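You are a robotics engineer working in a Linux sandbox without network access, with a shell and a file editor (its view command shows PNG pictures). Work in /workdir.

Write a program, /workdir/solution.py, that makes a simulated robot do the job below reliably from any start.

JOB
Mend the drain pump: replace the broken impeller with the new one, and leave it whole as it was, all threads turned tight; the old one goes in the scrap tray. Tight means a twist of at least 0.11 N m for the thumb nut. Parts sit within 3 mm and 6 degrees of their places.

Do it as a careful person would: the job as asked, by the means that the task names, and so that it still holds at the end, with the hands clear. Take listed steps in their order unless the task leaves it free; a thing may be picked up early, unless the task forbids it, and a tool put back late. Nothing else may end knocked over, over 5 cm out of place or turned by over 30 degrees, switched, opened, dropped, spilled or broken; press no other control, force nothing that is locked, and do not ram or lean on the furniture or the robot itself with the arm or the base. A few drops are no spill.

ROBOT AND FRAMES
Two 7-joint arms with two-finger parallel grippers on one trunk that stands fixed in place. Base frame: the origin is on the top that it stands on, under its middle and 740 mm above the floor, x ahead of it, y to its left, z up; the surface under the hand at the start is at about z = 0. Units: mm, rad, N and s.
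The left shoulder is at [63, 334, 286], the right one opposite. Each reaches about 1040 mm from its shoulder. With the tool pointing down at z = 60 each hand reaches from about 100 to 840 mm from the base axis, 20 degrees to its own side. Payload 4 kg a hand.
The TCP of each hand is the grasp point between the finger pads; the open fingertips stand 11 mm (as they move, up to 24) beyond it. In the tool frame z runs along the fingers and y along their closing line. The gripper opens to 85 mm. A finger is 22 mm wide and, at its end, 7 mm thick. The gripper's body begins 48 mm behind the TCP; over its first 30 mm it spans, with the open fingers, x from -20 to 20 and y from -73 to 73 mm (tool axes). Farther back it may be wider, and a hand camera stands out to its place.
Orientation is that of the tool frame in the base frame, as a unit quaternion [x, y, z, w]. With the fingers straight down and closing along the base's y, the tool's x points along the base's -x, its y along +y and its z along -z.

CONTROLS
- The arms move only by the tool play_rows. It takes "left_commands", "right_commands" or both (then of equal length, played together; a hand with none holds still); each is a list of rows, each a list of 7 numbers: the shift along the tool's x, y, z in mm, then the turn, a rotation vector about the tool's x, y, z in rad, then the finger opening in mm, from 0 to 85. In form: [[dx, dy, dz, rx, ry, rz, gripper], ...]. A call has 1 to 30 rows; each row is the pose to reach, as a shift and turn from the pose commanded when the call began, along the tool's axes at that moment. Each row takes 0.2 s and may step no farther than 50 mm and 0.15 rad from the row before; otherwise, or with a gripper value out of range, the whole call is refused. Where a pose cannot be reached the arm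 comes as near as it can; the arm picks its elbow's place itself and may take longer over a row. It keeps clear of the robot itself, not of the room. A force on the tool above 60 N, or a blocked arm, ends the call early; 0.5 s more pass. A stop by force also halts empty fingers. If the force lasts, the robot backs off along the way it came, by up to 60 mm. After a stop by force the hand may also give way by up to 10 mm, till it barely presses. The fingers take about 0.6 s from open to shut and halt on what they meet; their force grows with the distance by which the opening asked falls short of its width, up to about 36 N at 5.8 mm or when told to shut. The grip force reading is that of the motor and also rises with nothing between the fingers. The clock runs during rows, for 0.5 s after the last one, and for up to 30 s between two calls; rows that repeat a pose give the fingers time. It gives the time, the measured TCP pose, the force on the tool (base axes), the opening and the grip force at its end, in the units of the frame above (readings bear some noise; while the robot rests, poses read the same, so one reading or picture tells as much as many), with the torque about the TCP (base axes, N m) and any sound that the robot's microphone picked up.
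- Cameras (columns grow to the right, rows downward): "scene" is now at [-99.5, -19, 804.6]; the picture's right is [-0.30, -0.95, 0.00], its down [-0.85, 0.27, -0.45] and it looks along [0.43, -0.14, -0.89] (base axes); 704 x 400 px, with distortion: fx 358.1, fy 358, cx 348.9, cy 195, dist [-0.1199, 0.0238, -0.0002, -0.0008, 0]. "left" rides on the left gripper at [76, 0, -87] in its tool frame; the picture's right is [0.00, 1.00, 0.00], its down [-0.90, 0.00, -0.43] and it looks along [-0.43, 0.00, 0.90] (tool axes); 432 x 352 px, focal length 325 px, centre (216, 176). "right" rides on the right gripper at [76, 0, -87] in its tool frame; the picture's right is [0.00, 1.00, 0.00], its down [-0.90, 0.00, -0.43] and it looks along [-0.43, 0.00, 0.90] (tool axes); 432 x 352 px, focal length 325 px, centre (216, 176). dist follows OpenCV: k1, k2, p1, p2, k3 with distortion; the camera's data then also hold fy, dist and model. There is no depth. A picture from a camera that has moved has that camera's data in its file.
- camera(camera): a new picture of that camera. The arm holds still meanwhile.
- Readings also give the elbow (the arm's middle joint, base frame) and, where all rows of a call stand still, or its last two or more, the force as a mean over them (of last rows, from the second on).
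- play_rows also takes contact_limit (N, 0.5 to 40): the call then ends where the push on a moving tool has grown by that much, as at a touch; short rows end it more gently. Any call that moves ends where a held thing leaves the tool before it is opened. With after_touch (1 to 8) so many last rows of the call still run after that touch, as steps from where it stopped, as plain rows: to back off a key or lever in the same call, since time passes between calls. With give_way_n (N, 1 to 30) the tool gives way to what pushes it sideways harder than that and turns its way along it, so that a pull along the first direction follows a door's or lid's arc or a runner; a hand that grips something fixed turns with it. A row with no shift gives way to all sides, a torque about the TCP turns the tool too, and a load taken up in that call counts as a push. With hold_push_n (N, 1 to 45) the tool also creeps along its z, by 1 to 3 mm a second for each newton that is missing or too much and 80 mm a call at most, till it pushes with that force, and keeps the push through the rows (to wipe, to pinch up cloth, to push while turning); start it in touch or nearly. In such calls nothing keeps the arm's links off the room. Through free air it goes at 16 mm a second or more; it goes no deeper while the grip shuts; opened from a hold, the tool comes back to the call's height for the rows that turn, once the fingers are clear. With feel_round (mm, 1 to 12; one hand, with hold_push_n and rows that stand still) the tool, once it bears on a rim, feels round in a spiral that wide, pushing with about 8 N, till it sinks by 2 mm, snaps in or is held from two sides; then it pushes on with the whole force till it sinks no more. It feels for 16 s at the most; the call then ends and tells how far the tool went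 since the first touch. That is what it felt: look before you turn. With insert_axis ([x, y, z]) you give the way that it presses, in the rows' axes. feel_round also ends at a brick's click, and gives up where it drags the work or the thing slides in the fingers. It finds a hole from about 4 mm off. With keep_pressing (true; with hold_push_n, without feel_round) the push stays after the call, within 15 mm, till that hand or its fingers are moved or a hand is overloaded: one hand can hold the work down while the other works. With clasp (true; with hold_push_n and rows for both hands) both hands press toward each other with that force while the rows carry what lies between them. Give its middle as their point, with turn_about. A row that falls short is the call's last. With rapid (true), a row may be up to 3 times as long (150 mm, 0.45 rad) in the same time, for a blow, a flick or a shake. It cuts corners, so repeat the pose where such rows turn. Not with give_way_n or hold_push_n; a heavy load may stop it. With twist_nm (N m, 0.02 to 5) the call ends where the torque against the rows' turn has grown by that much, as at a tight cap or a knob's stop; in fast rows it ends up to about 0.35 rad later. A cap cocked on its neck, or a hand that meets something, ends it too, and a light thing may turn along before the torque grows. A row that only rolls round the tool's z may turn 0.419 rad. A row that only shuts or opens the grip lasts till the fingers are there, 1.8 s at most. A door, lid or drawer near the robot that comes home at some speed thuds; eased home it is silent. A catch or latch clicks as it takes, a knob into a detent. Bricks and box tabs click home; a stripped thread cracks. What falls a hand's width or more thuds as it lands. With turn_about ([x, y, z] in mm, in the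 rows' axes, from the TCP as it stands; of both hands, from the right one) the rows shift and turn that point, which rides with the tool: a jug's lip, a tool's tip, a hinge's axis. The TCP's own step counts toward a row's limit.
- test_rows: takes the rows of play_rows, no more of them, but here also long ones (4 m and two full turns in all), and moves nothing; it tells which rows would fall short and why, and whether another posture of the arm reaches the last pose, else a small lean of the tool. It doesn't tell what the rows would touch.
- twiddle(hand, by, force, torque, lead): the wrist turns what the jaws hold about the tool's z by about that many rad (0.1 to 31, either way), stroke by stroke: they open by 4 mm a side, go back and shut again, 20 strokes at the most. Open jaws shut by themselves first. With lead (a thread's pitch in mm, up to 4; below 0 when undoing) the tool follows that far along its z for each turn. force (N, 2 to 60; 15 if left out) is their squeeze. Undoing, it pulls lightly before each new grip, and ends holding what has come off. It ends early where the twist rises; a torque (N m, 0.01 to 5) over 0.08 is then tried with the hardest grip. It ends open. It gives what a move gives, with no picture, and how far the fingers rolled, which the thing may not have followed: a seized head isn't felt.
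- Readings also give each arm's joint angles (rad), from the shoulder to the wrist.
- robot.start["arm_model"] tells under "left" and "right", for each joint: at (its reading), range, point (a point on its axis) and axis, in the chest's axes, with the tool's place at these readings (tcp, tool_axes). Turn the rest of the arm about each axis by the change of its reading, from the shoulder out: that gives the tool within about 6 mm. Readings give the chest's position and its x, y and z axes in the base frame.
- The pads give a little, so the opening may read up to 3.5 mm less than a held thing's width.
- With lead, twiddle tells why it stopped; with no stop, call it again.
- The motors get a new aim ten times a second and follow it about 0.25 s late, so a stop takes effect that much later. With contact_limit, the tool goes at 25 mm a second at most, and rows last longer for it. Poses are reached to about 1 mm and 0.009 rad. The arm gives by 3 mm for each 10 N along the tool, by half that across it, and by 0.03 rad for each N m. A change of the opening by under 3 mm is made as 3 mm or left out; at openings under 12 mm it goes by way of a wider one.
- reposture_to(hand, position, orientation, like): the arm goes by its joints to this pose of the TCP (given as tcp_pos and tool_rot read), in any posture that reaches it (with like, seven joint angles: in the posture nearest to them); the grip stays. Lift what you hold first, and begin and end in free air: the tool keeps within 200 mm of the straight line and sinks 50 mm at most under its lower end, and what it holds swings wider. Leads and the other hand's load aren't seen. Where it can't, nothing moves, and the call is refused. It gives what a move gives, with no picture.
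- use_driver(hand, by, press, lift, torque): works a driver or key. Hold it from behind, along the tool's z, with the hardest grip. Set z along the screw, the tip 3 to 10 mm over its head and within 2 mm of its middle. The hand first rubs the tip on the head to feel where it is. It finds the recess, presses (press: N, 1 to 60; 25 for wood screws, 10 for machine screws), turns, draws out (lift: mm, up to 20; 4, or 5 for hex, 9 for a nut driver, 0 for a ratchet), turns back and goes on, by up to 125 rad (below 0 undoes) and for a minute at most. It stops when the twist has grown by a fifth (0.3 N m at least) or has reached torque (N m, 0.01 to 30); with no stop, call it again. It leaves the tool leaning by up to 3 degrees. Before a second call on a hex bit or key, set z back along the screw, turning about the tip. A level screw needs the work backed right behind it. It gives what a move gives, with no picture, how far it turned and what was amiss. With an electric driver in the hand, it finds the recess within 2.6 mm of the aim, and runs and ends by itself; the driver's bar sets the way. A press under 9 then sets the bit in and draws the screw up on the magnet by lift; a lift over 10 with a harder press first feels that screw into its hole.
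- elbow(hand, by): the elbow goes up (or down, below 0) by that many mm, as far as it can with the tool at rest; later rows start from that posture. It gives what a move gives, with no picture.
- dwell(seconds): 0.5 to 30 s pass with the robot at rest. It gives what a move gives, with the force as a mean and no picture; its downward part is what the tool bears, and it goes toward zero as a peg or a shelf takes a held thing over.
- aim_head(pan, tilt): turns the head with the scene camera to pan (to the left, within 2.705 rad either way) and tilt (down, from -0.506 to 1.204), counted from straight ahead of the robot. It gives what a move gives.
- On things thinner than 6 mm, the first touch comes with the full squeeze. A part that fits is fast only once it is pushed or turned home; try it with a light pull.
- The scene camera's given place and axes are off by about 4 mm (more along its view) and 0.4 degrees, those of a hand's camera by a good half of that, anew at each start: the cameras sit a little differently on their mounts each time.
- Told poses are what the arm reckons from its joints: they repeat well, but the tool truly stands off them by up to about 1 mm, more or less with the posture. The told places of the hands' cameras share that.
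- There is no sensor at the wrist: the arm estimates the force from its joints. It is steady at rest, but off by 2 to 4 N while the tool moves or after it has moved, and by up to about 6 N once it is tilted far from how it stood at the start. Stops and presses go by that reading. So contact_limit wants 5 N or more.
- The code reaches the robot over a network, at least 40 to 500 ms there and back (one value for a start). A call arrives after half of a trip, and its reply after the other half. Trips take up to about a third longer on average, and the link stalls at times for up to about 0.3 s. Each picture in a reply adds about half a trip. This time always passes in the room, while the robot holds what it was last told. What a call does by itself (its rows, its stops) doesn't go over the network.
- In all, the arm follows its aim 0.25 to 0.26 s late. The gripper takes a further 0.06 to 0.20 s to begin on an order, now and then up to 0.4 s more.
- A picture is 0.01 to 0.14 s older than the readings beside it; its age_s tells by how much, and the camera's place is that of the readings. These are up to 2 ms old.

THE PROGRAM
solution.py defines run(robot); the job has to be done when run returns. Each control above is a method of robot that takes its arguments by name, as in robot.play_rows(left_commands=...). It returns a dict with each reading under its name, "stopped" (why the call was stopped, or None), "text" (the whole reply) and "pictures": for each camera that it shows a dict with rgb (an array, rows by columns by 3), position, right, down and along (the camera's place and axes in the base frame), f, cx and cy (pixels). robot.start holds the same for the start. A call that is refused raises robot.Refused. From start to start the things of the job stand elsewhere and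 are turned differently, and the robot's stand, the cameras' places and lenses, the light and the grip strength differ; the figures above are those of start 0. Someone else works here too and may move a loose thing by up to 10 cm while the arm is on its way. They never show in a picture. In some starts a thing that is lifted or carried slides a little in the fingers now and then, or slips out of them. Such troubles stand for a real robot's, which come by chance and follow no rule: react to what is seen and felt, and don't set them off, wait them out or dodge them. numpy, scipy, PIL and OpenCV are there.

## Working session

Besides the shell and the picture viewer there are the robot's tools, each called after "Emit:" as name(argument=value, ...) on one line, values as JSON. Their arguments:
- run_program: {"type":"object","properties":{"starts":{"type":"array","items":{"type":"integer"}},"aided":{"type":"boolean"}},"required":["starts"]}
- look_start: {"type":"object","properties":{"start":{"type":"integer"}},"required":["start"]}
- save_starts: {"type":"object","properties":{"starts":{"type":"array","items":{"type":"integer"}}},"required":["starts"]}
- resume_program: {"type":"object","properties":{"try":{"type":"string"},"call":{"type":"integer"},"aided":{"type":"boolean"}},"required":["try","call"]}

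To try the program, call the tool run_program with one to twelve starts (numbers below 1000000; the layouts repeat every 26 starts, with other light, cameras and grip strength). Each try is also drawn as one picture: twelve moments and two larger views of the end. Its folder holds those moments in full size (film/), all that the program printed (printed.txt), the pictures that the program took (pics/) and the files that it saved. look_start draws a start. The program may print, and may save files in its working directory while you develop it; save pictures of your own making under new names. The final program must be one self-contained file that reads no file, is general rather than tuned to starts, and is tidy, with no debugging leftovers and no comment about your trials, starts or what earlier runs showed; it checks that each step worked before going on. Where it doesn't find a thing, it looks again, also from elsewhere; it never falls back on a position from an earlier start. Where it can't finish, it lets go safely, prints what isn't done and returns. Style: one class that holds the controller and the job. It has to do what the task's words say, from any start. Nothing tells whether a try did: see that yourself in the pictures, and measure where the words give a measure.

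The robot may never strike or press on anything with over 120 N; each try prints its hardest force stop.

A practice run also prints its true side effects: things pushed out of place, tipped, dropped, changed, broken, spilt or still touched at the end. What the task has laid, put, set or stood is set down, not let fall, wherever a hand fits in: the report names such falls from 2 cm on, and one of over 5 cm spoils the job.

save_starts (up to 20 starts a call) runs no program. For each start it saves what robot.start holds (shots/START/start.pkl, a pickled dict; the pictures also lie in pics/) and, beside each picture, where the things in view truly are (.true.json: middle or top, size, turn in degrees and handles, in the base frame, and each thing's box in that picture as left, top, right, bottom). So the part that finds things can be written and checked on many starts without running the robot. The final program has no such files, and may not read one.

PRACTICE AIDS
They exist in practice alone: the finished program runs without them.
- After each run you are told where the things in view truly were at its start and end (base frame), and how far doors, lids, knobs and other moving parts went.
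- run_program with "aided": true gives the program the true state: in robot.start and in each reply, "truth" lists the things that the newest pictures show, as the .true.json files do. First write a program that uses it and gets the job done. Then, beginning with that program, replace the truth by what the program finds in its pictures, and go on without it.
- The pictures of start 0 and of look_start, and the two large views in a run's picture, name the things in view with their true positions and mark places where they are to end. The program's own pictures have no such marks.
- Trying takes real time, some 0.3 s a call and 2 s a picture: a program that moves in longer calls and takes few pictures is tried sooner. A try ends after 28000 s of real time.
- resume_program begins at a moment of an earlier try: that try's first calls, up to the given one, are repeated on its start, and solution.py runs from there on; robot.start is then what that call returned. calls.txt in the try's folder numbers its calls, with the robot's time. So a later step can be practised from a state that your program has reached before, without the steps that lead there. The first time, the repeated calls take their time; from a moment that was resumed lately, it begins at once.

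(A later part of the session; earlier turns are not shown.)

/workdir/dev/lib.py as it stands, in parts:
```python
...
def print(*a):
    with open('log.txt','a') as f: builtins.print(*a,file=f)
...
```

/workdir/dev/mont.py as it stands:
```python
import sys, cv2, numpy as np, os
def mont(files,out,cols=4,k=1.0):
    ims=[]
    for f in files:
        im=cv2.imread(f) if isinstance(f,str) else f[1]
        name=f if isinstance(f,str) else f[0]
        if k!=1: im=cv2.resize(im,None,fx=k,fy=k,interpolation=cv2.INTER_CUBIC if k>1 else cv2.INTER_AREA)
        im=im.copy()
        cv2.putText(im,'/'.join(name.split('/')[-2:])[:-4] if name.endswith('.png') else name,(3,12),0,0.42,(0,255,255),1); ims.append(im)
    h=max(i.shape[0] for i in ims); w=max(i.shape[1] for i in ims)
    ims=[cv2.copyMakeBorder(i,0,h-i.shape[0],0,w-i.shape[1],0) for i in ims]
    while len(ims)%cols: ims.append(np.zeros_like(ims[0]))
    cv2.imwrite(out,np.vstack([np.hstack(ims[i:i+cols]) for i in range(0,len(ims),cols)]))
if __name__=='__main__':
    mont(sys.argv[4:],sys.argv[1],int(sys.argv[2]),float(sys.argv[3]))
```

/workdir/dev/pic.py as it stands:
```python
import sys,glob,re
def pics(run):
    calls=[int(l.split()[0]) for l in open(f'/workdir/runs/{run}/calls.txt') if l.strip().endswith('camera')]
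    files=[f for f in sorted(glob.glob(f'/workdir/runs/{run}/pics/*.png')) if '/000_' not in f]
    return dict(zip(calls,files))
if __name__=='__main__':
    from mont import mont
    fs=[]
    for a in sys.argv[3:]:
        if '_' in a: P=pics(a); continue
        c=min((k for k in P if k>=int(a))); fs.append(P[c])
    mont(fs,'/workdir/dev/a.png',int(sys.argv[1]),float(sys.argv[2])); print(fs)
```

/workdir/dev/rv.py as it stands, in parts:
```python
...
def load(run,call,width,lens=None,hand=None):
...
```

View /workdir/dev/a.png

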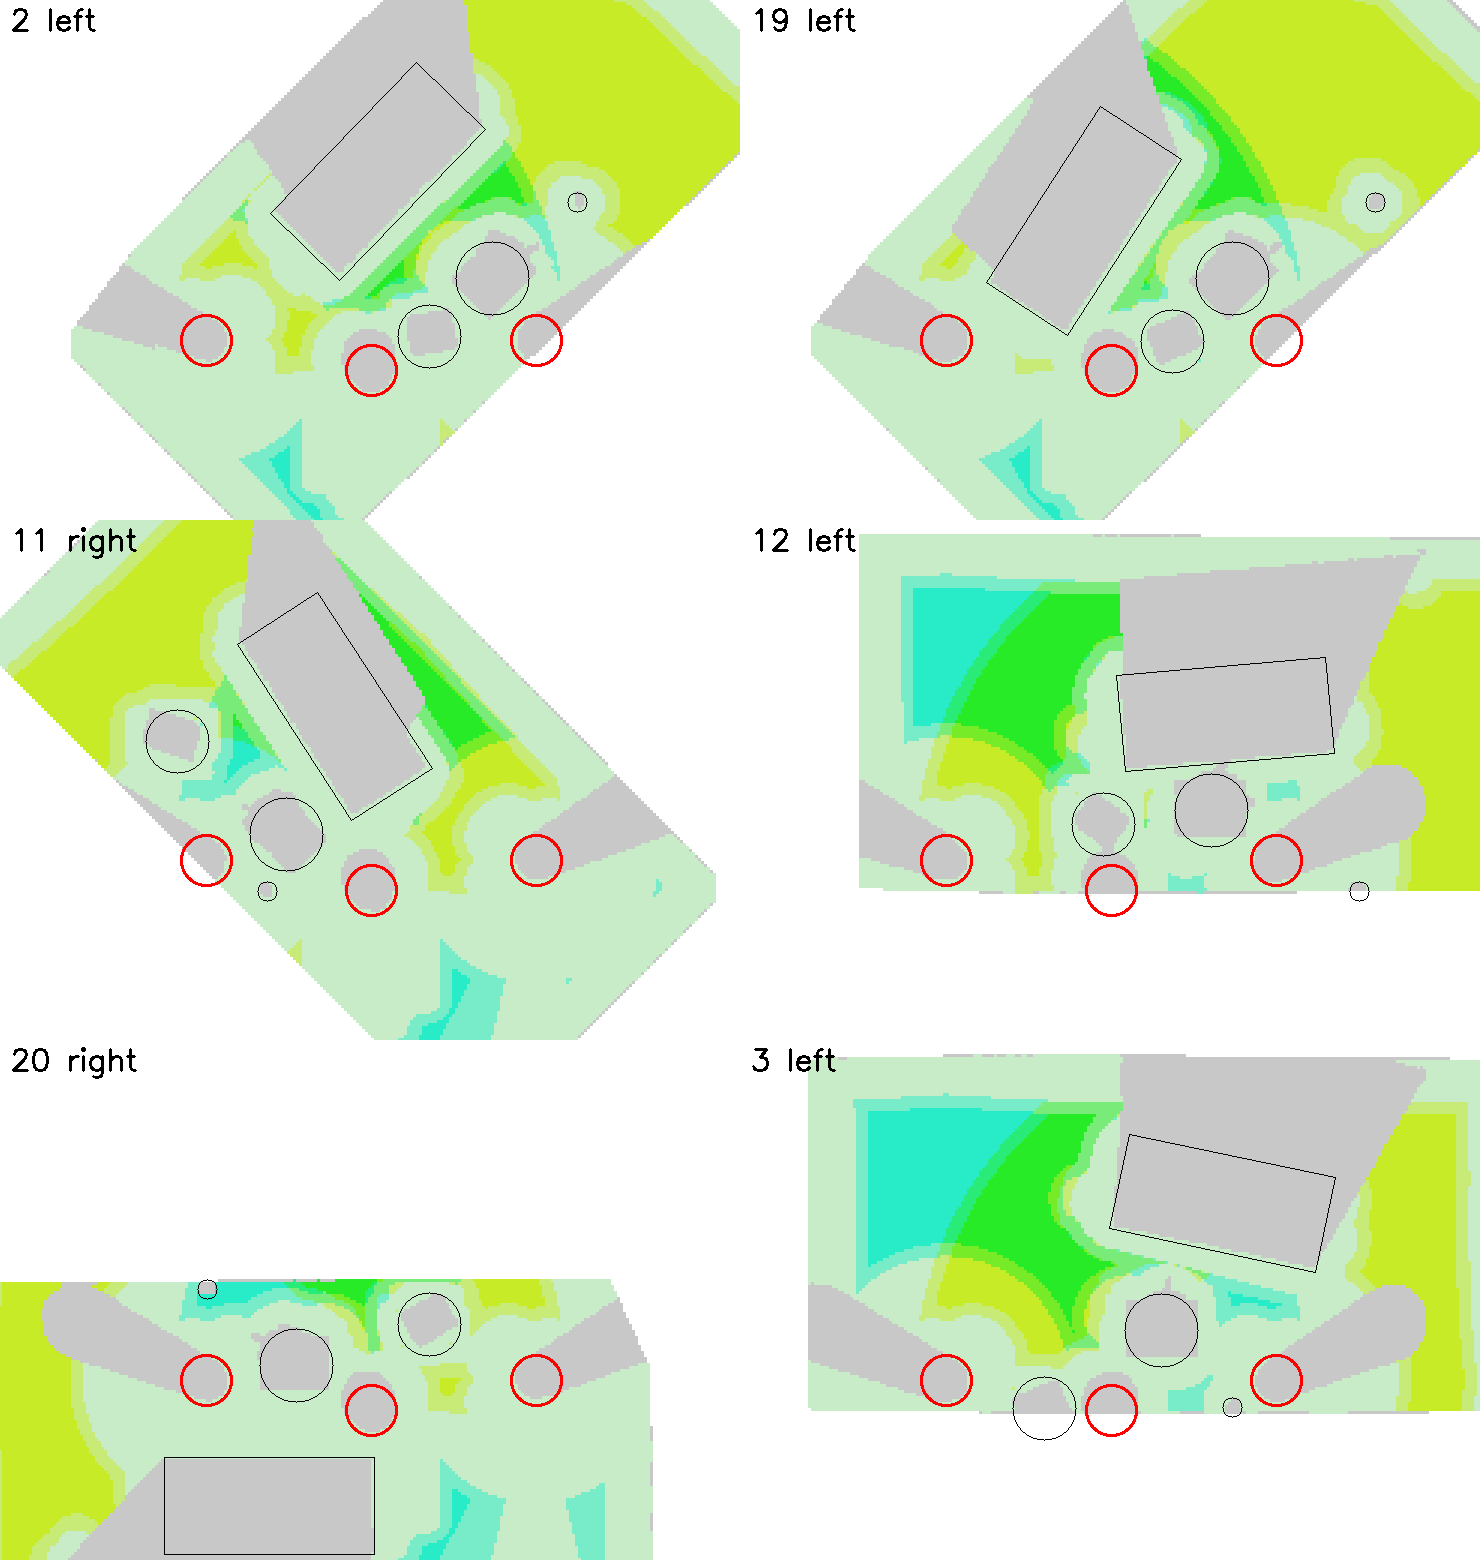

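```bash
cd /workdir && grep -h YAW runs/019_start{7,13}/log.txt; grep -n -A12 "> remove inlet" runs/018_start13/log.txt | cut -c1-170 | head -50; grep -n -A32 "> install inlet" runs/018_start13/log.txt | cut -c1-170 | head -75
```

```text
YAW 0.0 width 30.0 force 30.7
YAW 5.1 width 30.0 force 31.0
YAW 10.1 width 29.6 force 30.8
YAW 15.0 width 28.8 force 30.8
YAW 30.0 width 30.0 force 30.7
YAW 45.1 width 28.8 force 30.6
YAW 60.3 width 30.0 force 30.7
YAW 74.6 width 28.8 force 30.9
YAW 80.3 width 29.6 force 30.7
YAW 84.7 width 29.6 force 30.9
YAW 90.3 width 30.0 force 30.6
YAW 104.9 width 28.8 force 30.4
YAW 119.9 width 30.0 force 30.6
YAW 179.9 width 29.9 force 35.2
YAW -174.9 width 29.6 force 36.0
YAW -169.9 width 29.6 force 35.5
YAW -165.2 width 28.7 force 35.7
YAW -149.8 width 29.9 force 37.0
YAW -135.0 width 28.7 force 35.7
YAW -120.3 width 29.9 force 35.3
YAW -104.9 width 28.7 force 36.0
YAW -99.9 width 29.6 force 35.6
YAW -95.2 width 29.6 force 35.8
YAW -90.1 width 29.9 force 36.0
YAW -74.9 width 28.7 force 36.0
YAW -60.1 width 29.9 force 35.6
166:> remove inlet cover  t449 real 1030
167-      #127 t452 play l n8  (89.7 -152.3 184.2 y91.5 t0.3) F [-0.2 -1.0  1.5] Mz-0.13 w45.5 q3,7 -0.8 -0.4  
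168-     go_over = (89.4 -151.5 130.2 y91.3 t0.0) 
169-      #128 camera left
170-     rec pump True (89.4 -151.4 0.0 y-178.8 t0.0) true (89.0 -151.0 0.0 y-179.0 t0.0) 0.76
171-      #129 t456 play l n8 cl8 (90.0 -151.9 129.6 y91.0 t0.3) F [ 0.2 -0.2  2.6] Mz-0.11 w45.5 q3,7 -0.7 -0.4  
172-      #130 t457 play l n1 cl8 (89.0 -152.1 131.0 y91.5 t0.3) F [-0.4  0.4  0.3] Mz-0.10 w45.5 q3,7 -0.7 -0.4  
173-     reach_for = True 
174-      #131 t458 play l n1  (88.9 -153.0 130.6 y91.5 t0.3) F [-0.3  0.9 -0.3] Mz-0.04 w29.3 q3,7 -0.7 -0.4  
175-     take = True 
176-      #132 t459 play l n7 cl7 (89.3 -152.2 132.9 y91.5 t0.3) F [0.1 1.5 2.7] Mz-0.16 w29.3 q3,7 -0.7 -0.4 STOP stopped in row 2 (left hand): the force on the tool cha
177-      #133 t461 play l n7 cl9 (89.3 -152.7 135.6 y91.6 t0.2) F [0.1 1.1 5.1] Mz-0.06 w29.3 q3,7 -0.7 -0.4 STOP stopped in row 3 (left hand): the force on the tool cha
178-      #134 t462 play l n3 cl8 (89.2 -152.7 132.0 y91.5 t0.2) F [-1.7 -0.2 -1.8] Mz-0.14 w29.3 q3,7 -0.7 -0.4 STOP stopped in row 3 (left hand): the force on the tool 
--
182:> remove inlet cover  t465 real 1071
183-      #137 t466 play l n1  (89.2 -152.0 184.9 y91.0 t0.2) F [-0.7 -0.2  0.8] Mz-0.15 w46.1 q3,7 -0.8 -0.4  
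184-     go_over = (89.4 -151.4 130.2 y91.2 t0.0) 
185-      #138 camera left
186-     rec pump True (88.5 -149.9 0.0 y-178.9 t0.0) true (89.0 -149.0 0.0 y-179.0 t0.0) 0.76
187-      #139 t470 play l n8 cl8 (88.8 -150.8 130.2 y91.1 t0.3) F [-1.0 -0.1  1.8] Mz-0.10 w46.1 q3,7 -0.7 -0.4  
188-     reach_for = True 
189-      #140 t471 play l n1  (89.2 -150.7 130.0 y91.0 t0.5) F [ 0.2 -0.2  2.7] Mz-0.05 w29.3 q3,7 -0.7 -0.4  
190-     take = True 
191-      #141 t472 play l n7 cl7 (89.3 -150.1 130.8 y91.1 t0.5) F [1.0 0.4 2.1] Mz-0.05 w29.3 q3,7 -0.7 -0.4 STOP stopped in row 2 (left hand): the force on the tool cha
192-      #142 t474 play l n7 cl9 (88.6 -151.3 141.6 y91.0 t0.4) F [-0.1  0.5  1.9] Mz-0.04 w29.3 q3,7 -0.7 -0.4 STOP stopped in row 5 (left hand): the force on the tool 
193-      #143 t475 play l n4 cl8 (88.8 -151.0 139.7 y91.1 t0.2) F [ 0.0  0.9 -1.6] Mz-0.06 w29.3 q3,7 -0.7 -0.4 STOP stopped in row 3 (left hand): the force on the tool 
194-     lower = 9.50 
--
197:> remove inlet cover  t477 real 1108
198-      #146 t479 play l n1  (89.6 -150.8 184.6 y91.1 t0.5) F [-0.2  0.7  0.9] Mz-0.17 w46.1 q3,7 -0.7 -0.3  
199-     go_over = (88.5 -149.9 130.2 y91.1 t0.0) 
200-      #147 camera left
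201-     rec pump True (88.7 -149.7 0.0 y-178.8 t0.0) true (89.0 -149.0 0.0 y-179.0 t0.0) 0.76
202-      #148 t482 play l n8 cl8 (89.8 -150.3 130.1 y91.1 t0.2) F [ 2.2 -1.1  2.2] Mz-0.11 w46.1 q3,7 -0.7 -0.4  
203-     reach_for = True 
204-      #149 t484 play l n1  (89.3 -150.3 130.4 y91.1 t0.3) F [ 0.0 -0.4  0.6] Mz-0.16 w29.6 q3,7 -0.7 -0.4  
205-     take = True 
206-      #150 t486 play l n7 cl7 (89.5 -149.5 134.2 y91.1 t0.3) F [-0.6  2.1  4.8] Mz0.22 w29.3 q3,7 -0.7 -0.4 STOP stopped in row 3 (left hand): the force on the tool c
207-      #151 t487 play l n6 cl9 (89.1 -150.1 141.2 y91.1 t0.2) F [-1.4  1.0  1.1] Mz0.06 w29.3 q3,7 -0.7 -0.4 STOP stopped in row 4 (left hand): the force on the tool c
208-      #152 t488 play l n4 cl8 (89.3 -150.0 139.4 y91.1 t0.2) F [-2.0  0.7 -1.2] Mz-0.18 w29.3 q3,7 -0.7 -0.4 STOP stopped in row 3 (left hand): the force on the tool 
209-     lower = 9.30 
--
212:> remove inlet cover  t491 real 1154
213-      #155 t492 play l n1  (90.1 -150.1 184.6 y91.8 t0.4) F [-0.4 -0.6  3.0] Mz-0.14 w46.1 q3,7 -0.7 -0.4  
214-     go_over = (88.7 -149.7 130.2 y91.2 t0.0) 
215-      #156 camera left
216-     rec pump True (89.3 -148.8 0.0 y-178.7 t0.0) true (90.0 -149.0 0.0 y-179.0 t0.0) 0.77
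217-      #157 t496 play l n8 cl8 (89.0 -149.9 129.7 y91.1 t0.3) F [ 0.6 -0.1  2.3] Mz-0.17 w46.1 q3,7 -0.7 -0.4  
218-     reach_for = True 
219-      #158 t498 play l n1  (89.4 -149.9 130.1 y91.0 t0.3) F [ 1.4 -0.3  1.9] Mz-0.14 w29.3 q3,7 -0.7 -0.4  
487:> install inlet cover  t768 real 1864
488-      #317 t771 play l n11  (89.3 -145.5 175.5 y90.2 t0.2) F [-0.1  2.0 -0.2] Mz-0.01 w27.5 q3,7 -0.7 -0.3  
489-     go_over = (87.5 -144.0 130.0 y90.1 t0.2) 
490-      #318 camera left
491-     hold inlet cover (-0.4 0.6 40.0 y-88.6 t0.1) at (88.2 -144.4 136.2 y178.8 t0.3) true (89.4 -144.0 136.0 y180.0 t0.0) 0.43 0.41 0.47 0.48
492-     rec pump True (87.5 -143.2 0.0 y-179.6 t0.0) true (88.0 -143.0 0.0 y180.0 t0.0) 0.72
493-      #319 t773 play l n3 cl8 (88.5 -144.0 156.7 y91.9 t0.5) F [-0.2 -0.3  2.9] Mz-0.05 w27.5 q3,7 -0.7 -0.3  
494-      #320 camera left
495-     rec pump True (87.4 -143.2 0.0 y-179.7 t0.0) true (88.0 -143.0 0.0 y180.0 t0.0) 0.72
496-     hold inlet cover (-0.3 0.6 40.1 y-88.8 t0.4) at (87.2 -143.3 117.0 y-179.3 t0.3) true (88.4 -143.5 117.0 y-178.0 t0.0) 0.47 0.47 0.52 0.47
497-      #321 t776 play l n4  (89.3 -144.4 150.7 y91.5 t0.5) F [0.4 0.2 1.1] Mz-0.10 w27.5 q3,7 -0.7 -0.3  
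498-      #322 t777 play l n7 cl6 (88.4 -145.2 148.3 y91.5 t0.5) F [-0.2  1.4  0.5] Mz-0.13 w28.1 q3,7 -0.6 -0.3 STOP stopped in row 3 (left hand): the force on the tool 
499-     lower = 18.64 
500-      #323 t778 play l n2 cl8 (89.6 -142.3 157.0 y91.9 t0.4) F [-1.2 -0.1 -2.3] Mz-0.20 w27.5 q3,7 -0.7 -0.3  
501-      #324 camera left
502-     rec pump True (87.6 -143.5 0.0 y-179.7 t0.0) true (88.0 -143.0 0.0 y180.0 t0.0) 0.71
503-     hold inlet cover (-0.2 0.4 40.1 y-88.5 t0.7) at (88.4 -141.9 117.3 y-179.5 t0.6) true (89.4 -141.5 116.0 y-178.0 t0.0) 0.44 0.45 0.50 0.51
504-      #325 t780 play l n4  (88.1 -144.5 150.3 y91.5 t0.4) F [-0.2  0.8  1.2] Mz-0.14 w27.5 q3,7 -0.7 -0.3  
505-      #326 t782 play l n6 cl6 (88.4 -144.7 148.3 y91.5 t0.4) F [0.8 1.1 2.5] Mz-0.10 w28.1 q3,7 -0.6 -0.3 STOP stopped in row 3 (left hand): the force on the tool cha
506-     lower = 18.59 
507-      #327 t783 play l n2 cl8 (89.0 -143.1 156.4 y91.9 t0.1) F [-0.5  0.7 -1.8] Mz-0.15 w27.5 q3,7 -0.6 -0.3  
508-      #328 camera left
509-     rec pump True (87.5 -143.4 0.0 y-179.8 t0.0) true (88.0 -143.0 0.0 y180.0 t0.0) 0.72
510-     hold inlet cover (-1.7 -0.8 41.3 y-87.1 t2.1) at (89.6 -140.9 115.5 y179.1 t2.1) true (89.4 -142.5 116.0 y-178.0 t0.0) 0.42 0.48 0.51 0.49
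511-      #329 t785 play l n2  (87.3 -144.6 152.1 y93.3 t2.5) F [-0.3  1.0  0.3] Mz-0.16 w27.5 q3,7 -0.7 -0.4  
512-      #330 t786 play l n7 cl6 (88.5 -146.0 146.8 y93.1 t2.1) F [-0.1  0.6  0.4] Mz-0.12 w27.5 q3,7 -0.6 -0.4 STOP stopped in row 4 (left hand): the force on the tool 
513-     lower = 15.86 
514-      #331 t788 play l n1  (88.4 -144.8 149.2 y93.3 t2.1) F [ 0.0 -0.4 -0.9] Mz-0.11 w27.5 q3,7 -0.7 -0.3  
515-      #332 t789 play l n6 cl8 (88.4 -145.1 146.6 y93.1 t2.1) F [-0.5  0.9  1.2] Mz-0.04 w27.5 q3,7 -0.6 -0.4 STOP stopped in row 3 (left hand): the force on the tool 
516-     lower = 15.67 
517-      #333 t790 play l n1  (87.3 -144.8 148.2 y93.1 t2.2) F [ 0.5 -2.7 -1.0] Mz-0.04 w29.3 q3,7 -0.6 -0.4  
518-      #334 t791 play l n6 cl10 (88.3 -145.5 146.4 y93.1 t2.2) F [ 0.2 -0.4 -0.3] Mz-0.09 w28.4 q3,7 -0.6 -0.4 STOP stopped in row 4 (left hand): the force on the tool
519-     lower = 15.46 
```

```bash
cd /workdir/dev && python pic.py 3 1.3 018_start13 128 147 318 320 018_start7 132 018_start1 247; cd ..; sed -n 218,262p runs/018_start13/log.txt | cut -c1-150; grep -n -A14 "> pick inlet" runs/018_start13/log.txt | cut -c1-150 | head -16
```

```text
['/workdir/runs/018_start13/pics/164_left.png', '/workdir/runs/018_start13/pics/184_left.png', '/workdir/runs/018_start13/pics/364_left.png', '/workdir/runs/018_start13/pics/367_left.png', '/workdir/runs/018_start7/pics/168_left.png', '/workdir/runs/018_start1/pics/296_right.png']
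     reach_for = True 
      #158 t498 play l n1  (89.4 -149.9 130.1 y91.0 t0.3) F [ 1.4 -0.3  1.9] Mz-0.14 w29.3 q3,7 -0.7 -0.4  
     take = True 
      #159 t499 play l n7 cl7 (89.3 -149.2 131.6 y91.1 t0.3) F [0.8 1.4 2.1] Mz-0.22 w29.3 q3,7 -0.7 -0.4 STOP stopped in row 2 (left hand): the force
      #160 t500 play l n7 cl9 (88.9 -150.0 136.1 y91.1 t0.5) F [0.4 0.9 3.1] Mz-0.22 w29.3 q3,7 -0.7 -0.4 STOP stopped in row 4 (left hand): the force
      #161 t502 play l n3 cl8 (88.8 -150.1 133.6 y91.1 t0.2) F [ 0.8  0.3 -0.3] Mz-0.08 w29.3 q3,7 -0.7 -0.4 STOP stopped in row 2 (left hand): the fo
     lower = 3.90 
 > put inlet cover pump  t502 real 1194
      #162 t504 play l n6  (89.1 -150.0 189.8 y91.1 t0.2) F [ 1.5 -0.4 -0.7] Mz-0.19 w46.1 q3,7 -0.7 -0.3  
> remove inlet cover  t504 real 1203
      #164 t506 play l n1  (89.1 -149.4 184.4 y91.0 t0.5) F [0.1 0.1 1.3] Mz-0.09 w46.1 q3,7 -0.7 -0.3  
     go_over = (89.3 -148.8 130.2 y91.3 t0.0) 
      #165 camera left
     rec pump True (88.5 -148.7 0.0 y-178.7 t0.0) true (89.0 -148.0 0.0 y-179.0 t0.0) 0.76
      #166 t509 play l n8 cl8 (89.4 -148.8 130.2 y91.5 t0.2) F [-0.9 -0.5  1.0] Mz-0.08 w46.1 q3,7 -0.7 -0.4  
     reach_for = True 
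      #167 t511 play l n1  (89.0 -148.7 130.5 y91.5 t0.2) F [-1.0  0.2  0.6] Mz-0.18 w29.3 q3,7 -0.7 -0.4  
     take = True 
      #168 t512 play l n7 cl7 (89.0 -148.6 132.0 y91.5 t0.3) F [-0.8  1.6  4.3] Mz-0.08 w29.3 q3,7 -0.7 -0.4 STOP stopped in row 2 (left hand): the fo
      #169 t514 play l n7 cl9 (89.3 -149.1 133.3 y91.5 t0.3) F [-0.5  0.9  3.1] Mz-0.10 w29.3 q3,7 -0.7 -0.4 STOP stopped in row 3 (left hand): the fo
      #170 t515 play l n2 cl8 (89.1 -149.2 130.1 y91.5 t0.6) F [-0.3  0.4  0.0] Mz-0.18 w29.3 q3,7 -0.7 -0.4 STOP stopped in row 2 (left hand): the fo
     lower = -0.10 
 > put inlet cover pump  t515 real 1249
      #171 t518 play l n6  (89.3 -148.5 185.9 y91.5 t0.4) F [ 0.7 -0.3  0.5] Mz-0.12 w46.4 q3,7 -0.7 -0.3  
> remove inlet cover  t518 real 1257
      #173 t519 play l n1  (88.9 -149.8 185.0 y91.5 t0.3) F [-0.3  1.0  1.8] Mz-0.10 w46.4 q3,7 -0.7 -0.3  
     go_over = (88.5 -148.7 130.2 y91.3 t0.0) 
      #174 camera left
     rec pump True (88.4 -148.3 0.0 y-178.9 t0.0) true (89.0 -148.0 0.0 y-179.0 t0.0) 0.74
      #175 t522 play l n8 cl8 (89.2 -148.5 129.9 y91.0 t0.4) F [-0.4  0.6  2.0] Mz-0.12 w46.4 q3,7 -0.7 -0.4  
     reach_for = True 
      #176 t524 play l n1  (88.9 -148.8 130.2 y91.0 t0.4) F [-1.0 -0.7  1.5] Mz-0.17 w29.3 q3,7 -0.7 -0.4  
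     take = True 
      #177 t526 play l n7 cl7 (89.4 -148.4 133.6 y91.0 t0.3) F [-0.5  1.3  2.3] Mz-0.14 w29.3 q3,7 -0.7 -0.4 STOP stopped in row 3 (left hand): the fo
      #178 t527 play l n6 cl9 (89.2 -148.0 135.6 y90.9 t0.5) F [0.7 1.0 3.2] Mz0.09 w29.3 q3,7 -0.7 -0.4 STOP stopped in row 3 (left hand): the force 
      #179 t528 play l n3 cl8 (89.2 -148.6 132.2 y91.0 t0.4) F [-0.9  1.0 -1.9] Mz-0.04 w29.3 q3,7 -0.7 -0.4 STOP stopped in row 3 (left hand): the fo
     lower = 2.30 
 > put inlet cover pump  t528 real 1301
      #180 t531 play l n6  (89.5 -149.2 188.8 y90.9 t0.1) F [-0.6  0.4 -0.6] Mz-0.17 w46.1 q3,7 -0.7 -0.3  
> remove inlet cover  t531 real 1312
      #182 t533 play l n1  (88.6 -148.7 184.8 y90.9 t0.2) F [ 0.1 -0.7  1.8] Mz-0.07 w46.1 q3,7 -0.7 -0.3  
     go_over = (88.4 -148.2 130.2 y91.1 t0.0) 
      #183 camera left
     rec pump True (88.6 -146.8 0.0 y-179.0 t0.0) true (89.0 -146.0 0.0 y-179.0 t0.0) 0.75
      #184 t536 play l n8 cl8 (90.0 -147.9 129.6 y91.5 t0.2) F [-1.3  1.3  1.3] Mz-0.08 w46.1 q3,7 -0.6 -0.4  
477:> pick inlet cover  t757 real 1851
478-      #311 t761 play l n10  (238.4 115.5 96.3 y132.4 t0.3) F [ 1.8  1.0 -0.5] Mz-0.09 w46.4 q3,7 -0.4 -0.4  
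479-     go_over = (238.8 115.8 40.2 y132.2 t0.0) 
480-      #312 camera left
481-     rec inlet cover True (239.8 113.9 -0.0 y-134.9 t0.0) true (240.2 114.2 0.0 y-135.0 t0.0) 0.75
482-      #313 t765 play l n8 cl8 (240.9 112.9 39.7 y135.0 t0.2) F [0.0 0.6 1.0] Mz-0.12 w46.4 q3,7 -0.2 -0.5  
483-     reach_for = True 
484-      #314 t766 play l n1  (240.8 113.2 39.7 y134.9 t0.3) F [-0.6  2.0  1.5] Mz-0.17 w27.5 q3,7 -0.2 -0.5  
485-     take = True 
486-      #315 t768 play l n2  (240.6 112.9 95.3 y134.8 t0.3) F [-0.7  0.4 -1.8] Mz-0.24 w27.5 q3,7 -0.4 -0.4  
487-> install inlet cover  t768 real 1864
488-      #317 t771 play l n11  (89.3 -145.5 175.5 y90.2 t0.2) F [-0.1  2.0 -0.2] Mz-0.01 w27.5 q3,7 -0.7 -0.3  
489-     go_over = (87.5 -144.0 130.0 y90.1 t0.2) 
490-      #318 camera left
491-     hold inlet cover (-0.4 0.6 40.0 y-88.6 t0.1) at (88.2 -144.4 136.2 y178.8 t0.3) true (89.4 -144.0 136.0 y180.0 t0.0) 0.43 0.41 0.47 0.48
```

View /workdir/dev/a.png

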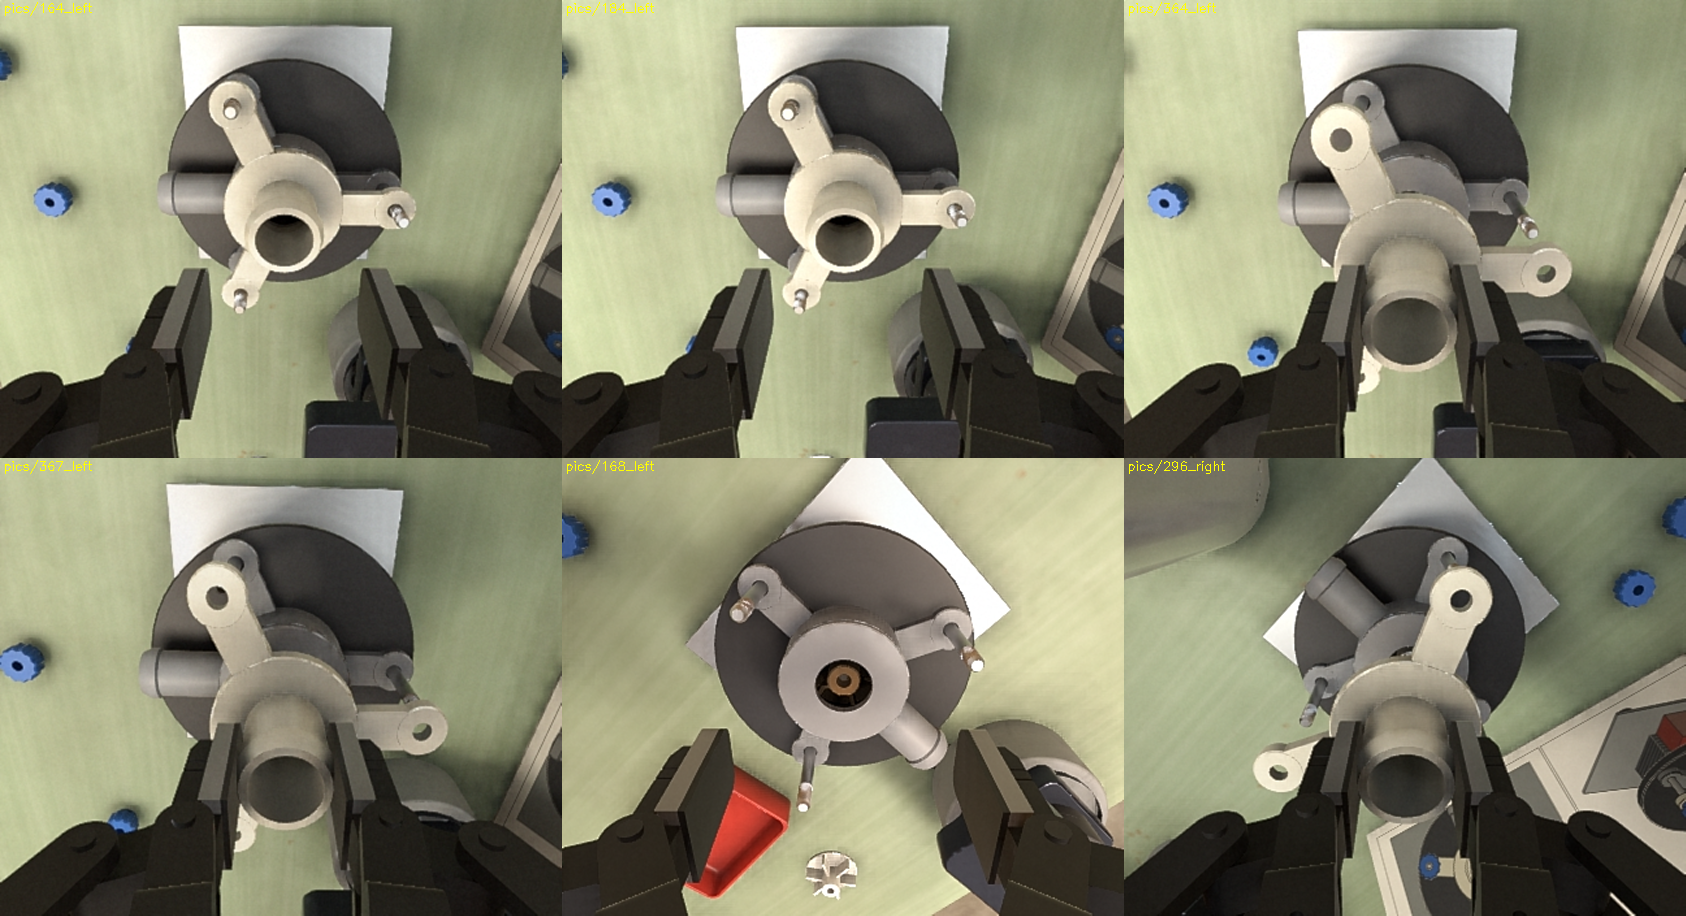

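```bash
cd /workdir && grep -n -E "F \[ *-?[0-9]{2}|F \[.* -?[0-9]{2}\.[0-9]" runs/018_start{11,2,5}/log.txt | cut -c1-260 | head -20; grep -n -B6 -A6 -E "\(5\.[0-9] -14[0-9]" runs/018_start11/log.txt | cut -c1-250 | head -50; python - <<'E'
import pickle
st=pickle.load(open('/workdir/shots/0/start.pkl','rb'))
print(st['arm_model']['left'])
E
```

```text
runs/018_start11/log.txt:362:      #247 t620 play r n2 cl16 (113.5 168.8 91.5 y-104.7 t0.4) F [ 0.3 -7.9 18.0] Mz0.06 w40.0 q3,7 0.1 -0.1  
runs/018_start5/log.txt:315:      #216 t626 play l n2 cl16 (182.0 -237.0 88.0 y106.1 t0.2) F [ 2.1  9.9 16.6] Mz0.24 w40.0 q3,7 -0.5 -0.4  
181-     take = True 
182-      #138 t445 play r n7 cl7 (114.1 168.2 157.5 y-104.7 t0.4) F [-1.3 -2.2 -1.2] Mz-0.07 w30.0 q3,7 0.6 0.2  
183-      #139 camera right
184-     rec pump True (114.4 168.0 0.0 y-44.7 t0.0) true (114.0 169.0 0.0 y-45.0 t0.0) 0.71
185-      #140 t446 play r n1  (113.9 168.7 178.7 y-104.7 t0.4) F [-1.0 -1.5  0.4] Mz-0.16 w30.0 q3,7 0.6 0.2  
186-> lay inlet cover  t446 real 1034
187:      #142 t450 play r n14  (5.4 -148.1 260.4 y-81.2 t0.3) F [-2.2 -3.5 -0.1] Mz-0.08 w30.0 q3,7 0.4 -0.3  the right upper arm leant on something, up to 24 N
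188-      #143 t454 play r n14  (-180.7 -222.4 95.5 y-30.1 t0.6) F [-0.8 -0.7  0.9] Mz-0.02 w30.0 q3,7 -0.1 -0.1  
189-     go_over = (-179.7 -222.8 40.0 y-30.0 t0.4) 
190-      #144 camera right
191-     hold inlet cover (0.6 0.2 44.1 y-60.1 t0.0) at (-180.3 -222.4 52.3 y29.9 t0.1) true (-181.5 -222.2 51.0 y30.0 t0.0) 0.48 0.52 0.71 0.71
192-     looks_bare = True 
193-      #145 t458 play r n14 cl5 (-180.2 -223.1 43.9 y-30.0 t0.5) F [ 1.2 -0.6  1.4] Mz-0.06 w30.0 q3,7 -0.1 -0.2 STOP stopped in row 14 (right hand): the force on the tool changed by as much as was asked; the 
{'at': [0.62849, 0.56357, -0.2049, 0.88244, 0.10978, 1.70466, 2.35358], 'range': [[-3.05433, 3.05433], [-2.19911, 2.19911], [-3.05433, 3.05433], [0.03491, 2.53073], [-3.05433, 3.05433], [-2.04204, 2.04204], [-3.05433, 3.05433]], 'point': [[60.0, 330.0, -128.3], [63.2, 334.3, 0.0], [157.8, 273.4, 177.9], [244.2, 203.0, 356.4], [385.4, 52.2, 384.9], [459.3, -22.4, 398.9], [459.1, -22.5, 231.5]], 'axis': [[0.0, 0.0, -1.0], [0.5879, 0.809, 0.0], [0.4321, -0.314, 0.8454], [0.7147, 0.6909, -0.1087], [0.6992, -0.7024, 0.1331], [0.7087, 0.7055, -0.0001], [-0.0004, 0.0002, -1.0]], 'slides': [False, False, False, False, False, False, False], 'tcp': [459.1, -22.4, 89.4], 'tool_axes': [[-1.0, -0.0003, 0.0004], [-0.0003, 1.0, 0.0002], [-0.0004, 0.0002, -1.0]]}
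```

```bash
cd /workdir/dev && python - <<'E'
from mont import mont
import glob
fs=sorted(glob.glob('/workdir/runs/018_start11/pics/*scene.png'))[:5]+sorted(glob.glob('/workdir/runs/018_start11/film/*.png'))[:1]
mont(fs,'/workdir/dev/a.png',2,1.1); print(fs)
E
grep -E "^(13[89]|14[0-4]) " /workdir/runs/018_start11/calls.txt; grep -h "leant" /workdir/runs/01[89]*/log.txt | cut -c1-200
```

```text
['/workdir/runs/018_start11/pics/000_scene.png', '/workdir/runs/018_start11/pics/018_scene.png', '/workdir/runs/018_start11/pics/020_scene.png', '/workdir/runs/018_start11/pics/022_scene.png', '/workdir/runs/018_start11/pics/024_scene.png', '/workdir/runs/018_start11/film/00_0s.png']
138 445.0 s play_rows
139 445.1 s camera
140 446.1 s play_rows
141 446.8 s test_rows
142 450.2 s play_rows
143 453.6 s play_rows
144 453.8 s camera
      #142 t450 play r n14  (5.4 -148.1 260.4 y-81.2 t0.3) F [-2.2 -3.5 -0.1] Mz-0.08 w30.0 q3,7 0.4 -0.3  the right upper arm leant on something, up to 24 N
      #278 t745 play l n24  (210.1 -286.7 143.0 y10.4 t2.9) F [ 1.3 -0.5 -9.2] Mz0.00 w21.2 q3,7 -1.8 1.0 STOP stopped in row 1 (left hand): the arm was blocked (upper arm on something outside); the c
      #279 t748 play l n6  (208.1 -284.5 197.7 y10.5 t3.0) F [ 0.1 -0.1  0.6] Mz0.16 w31.3 q3,7 -1.6 1.1  the left upper arm leant on something, up to 23 N | hardest press of base, trunk or arm so far
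```

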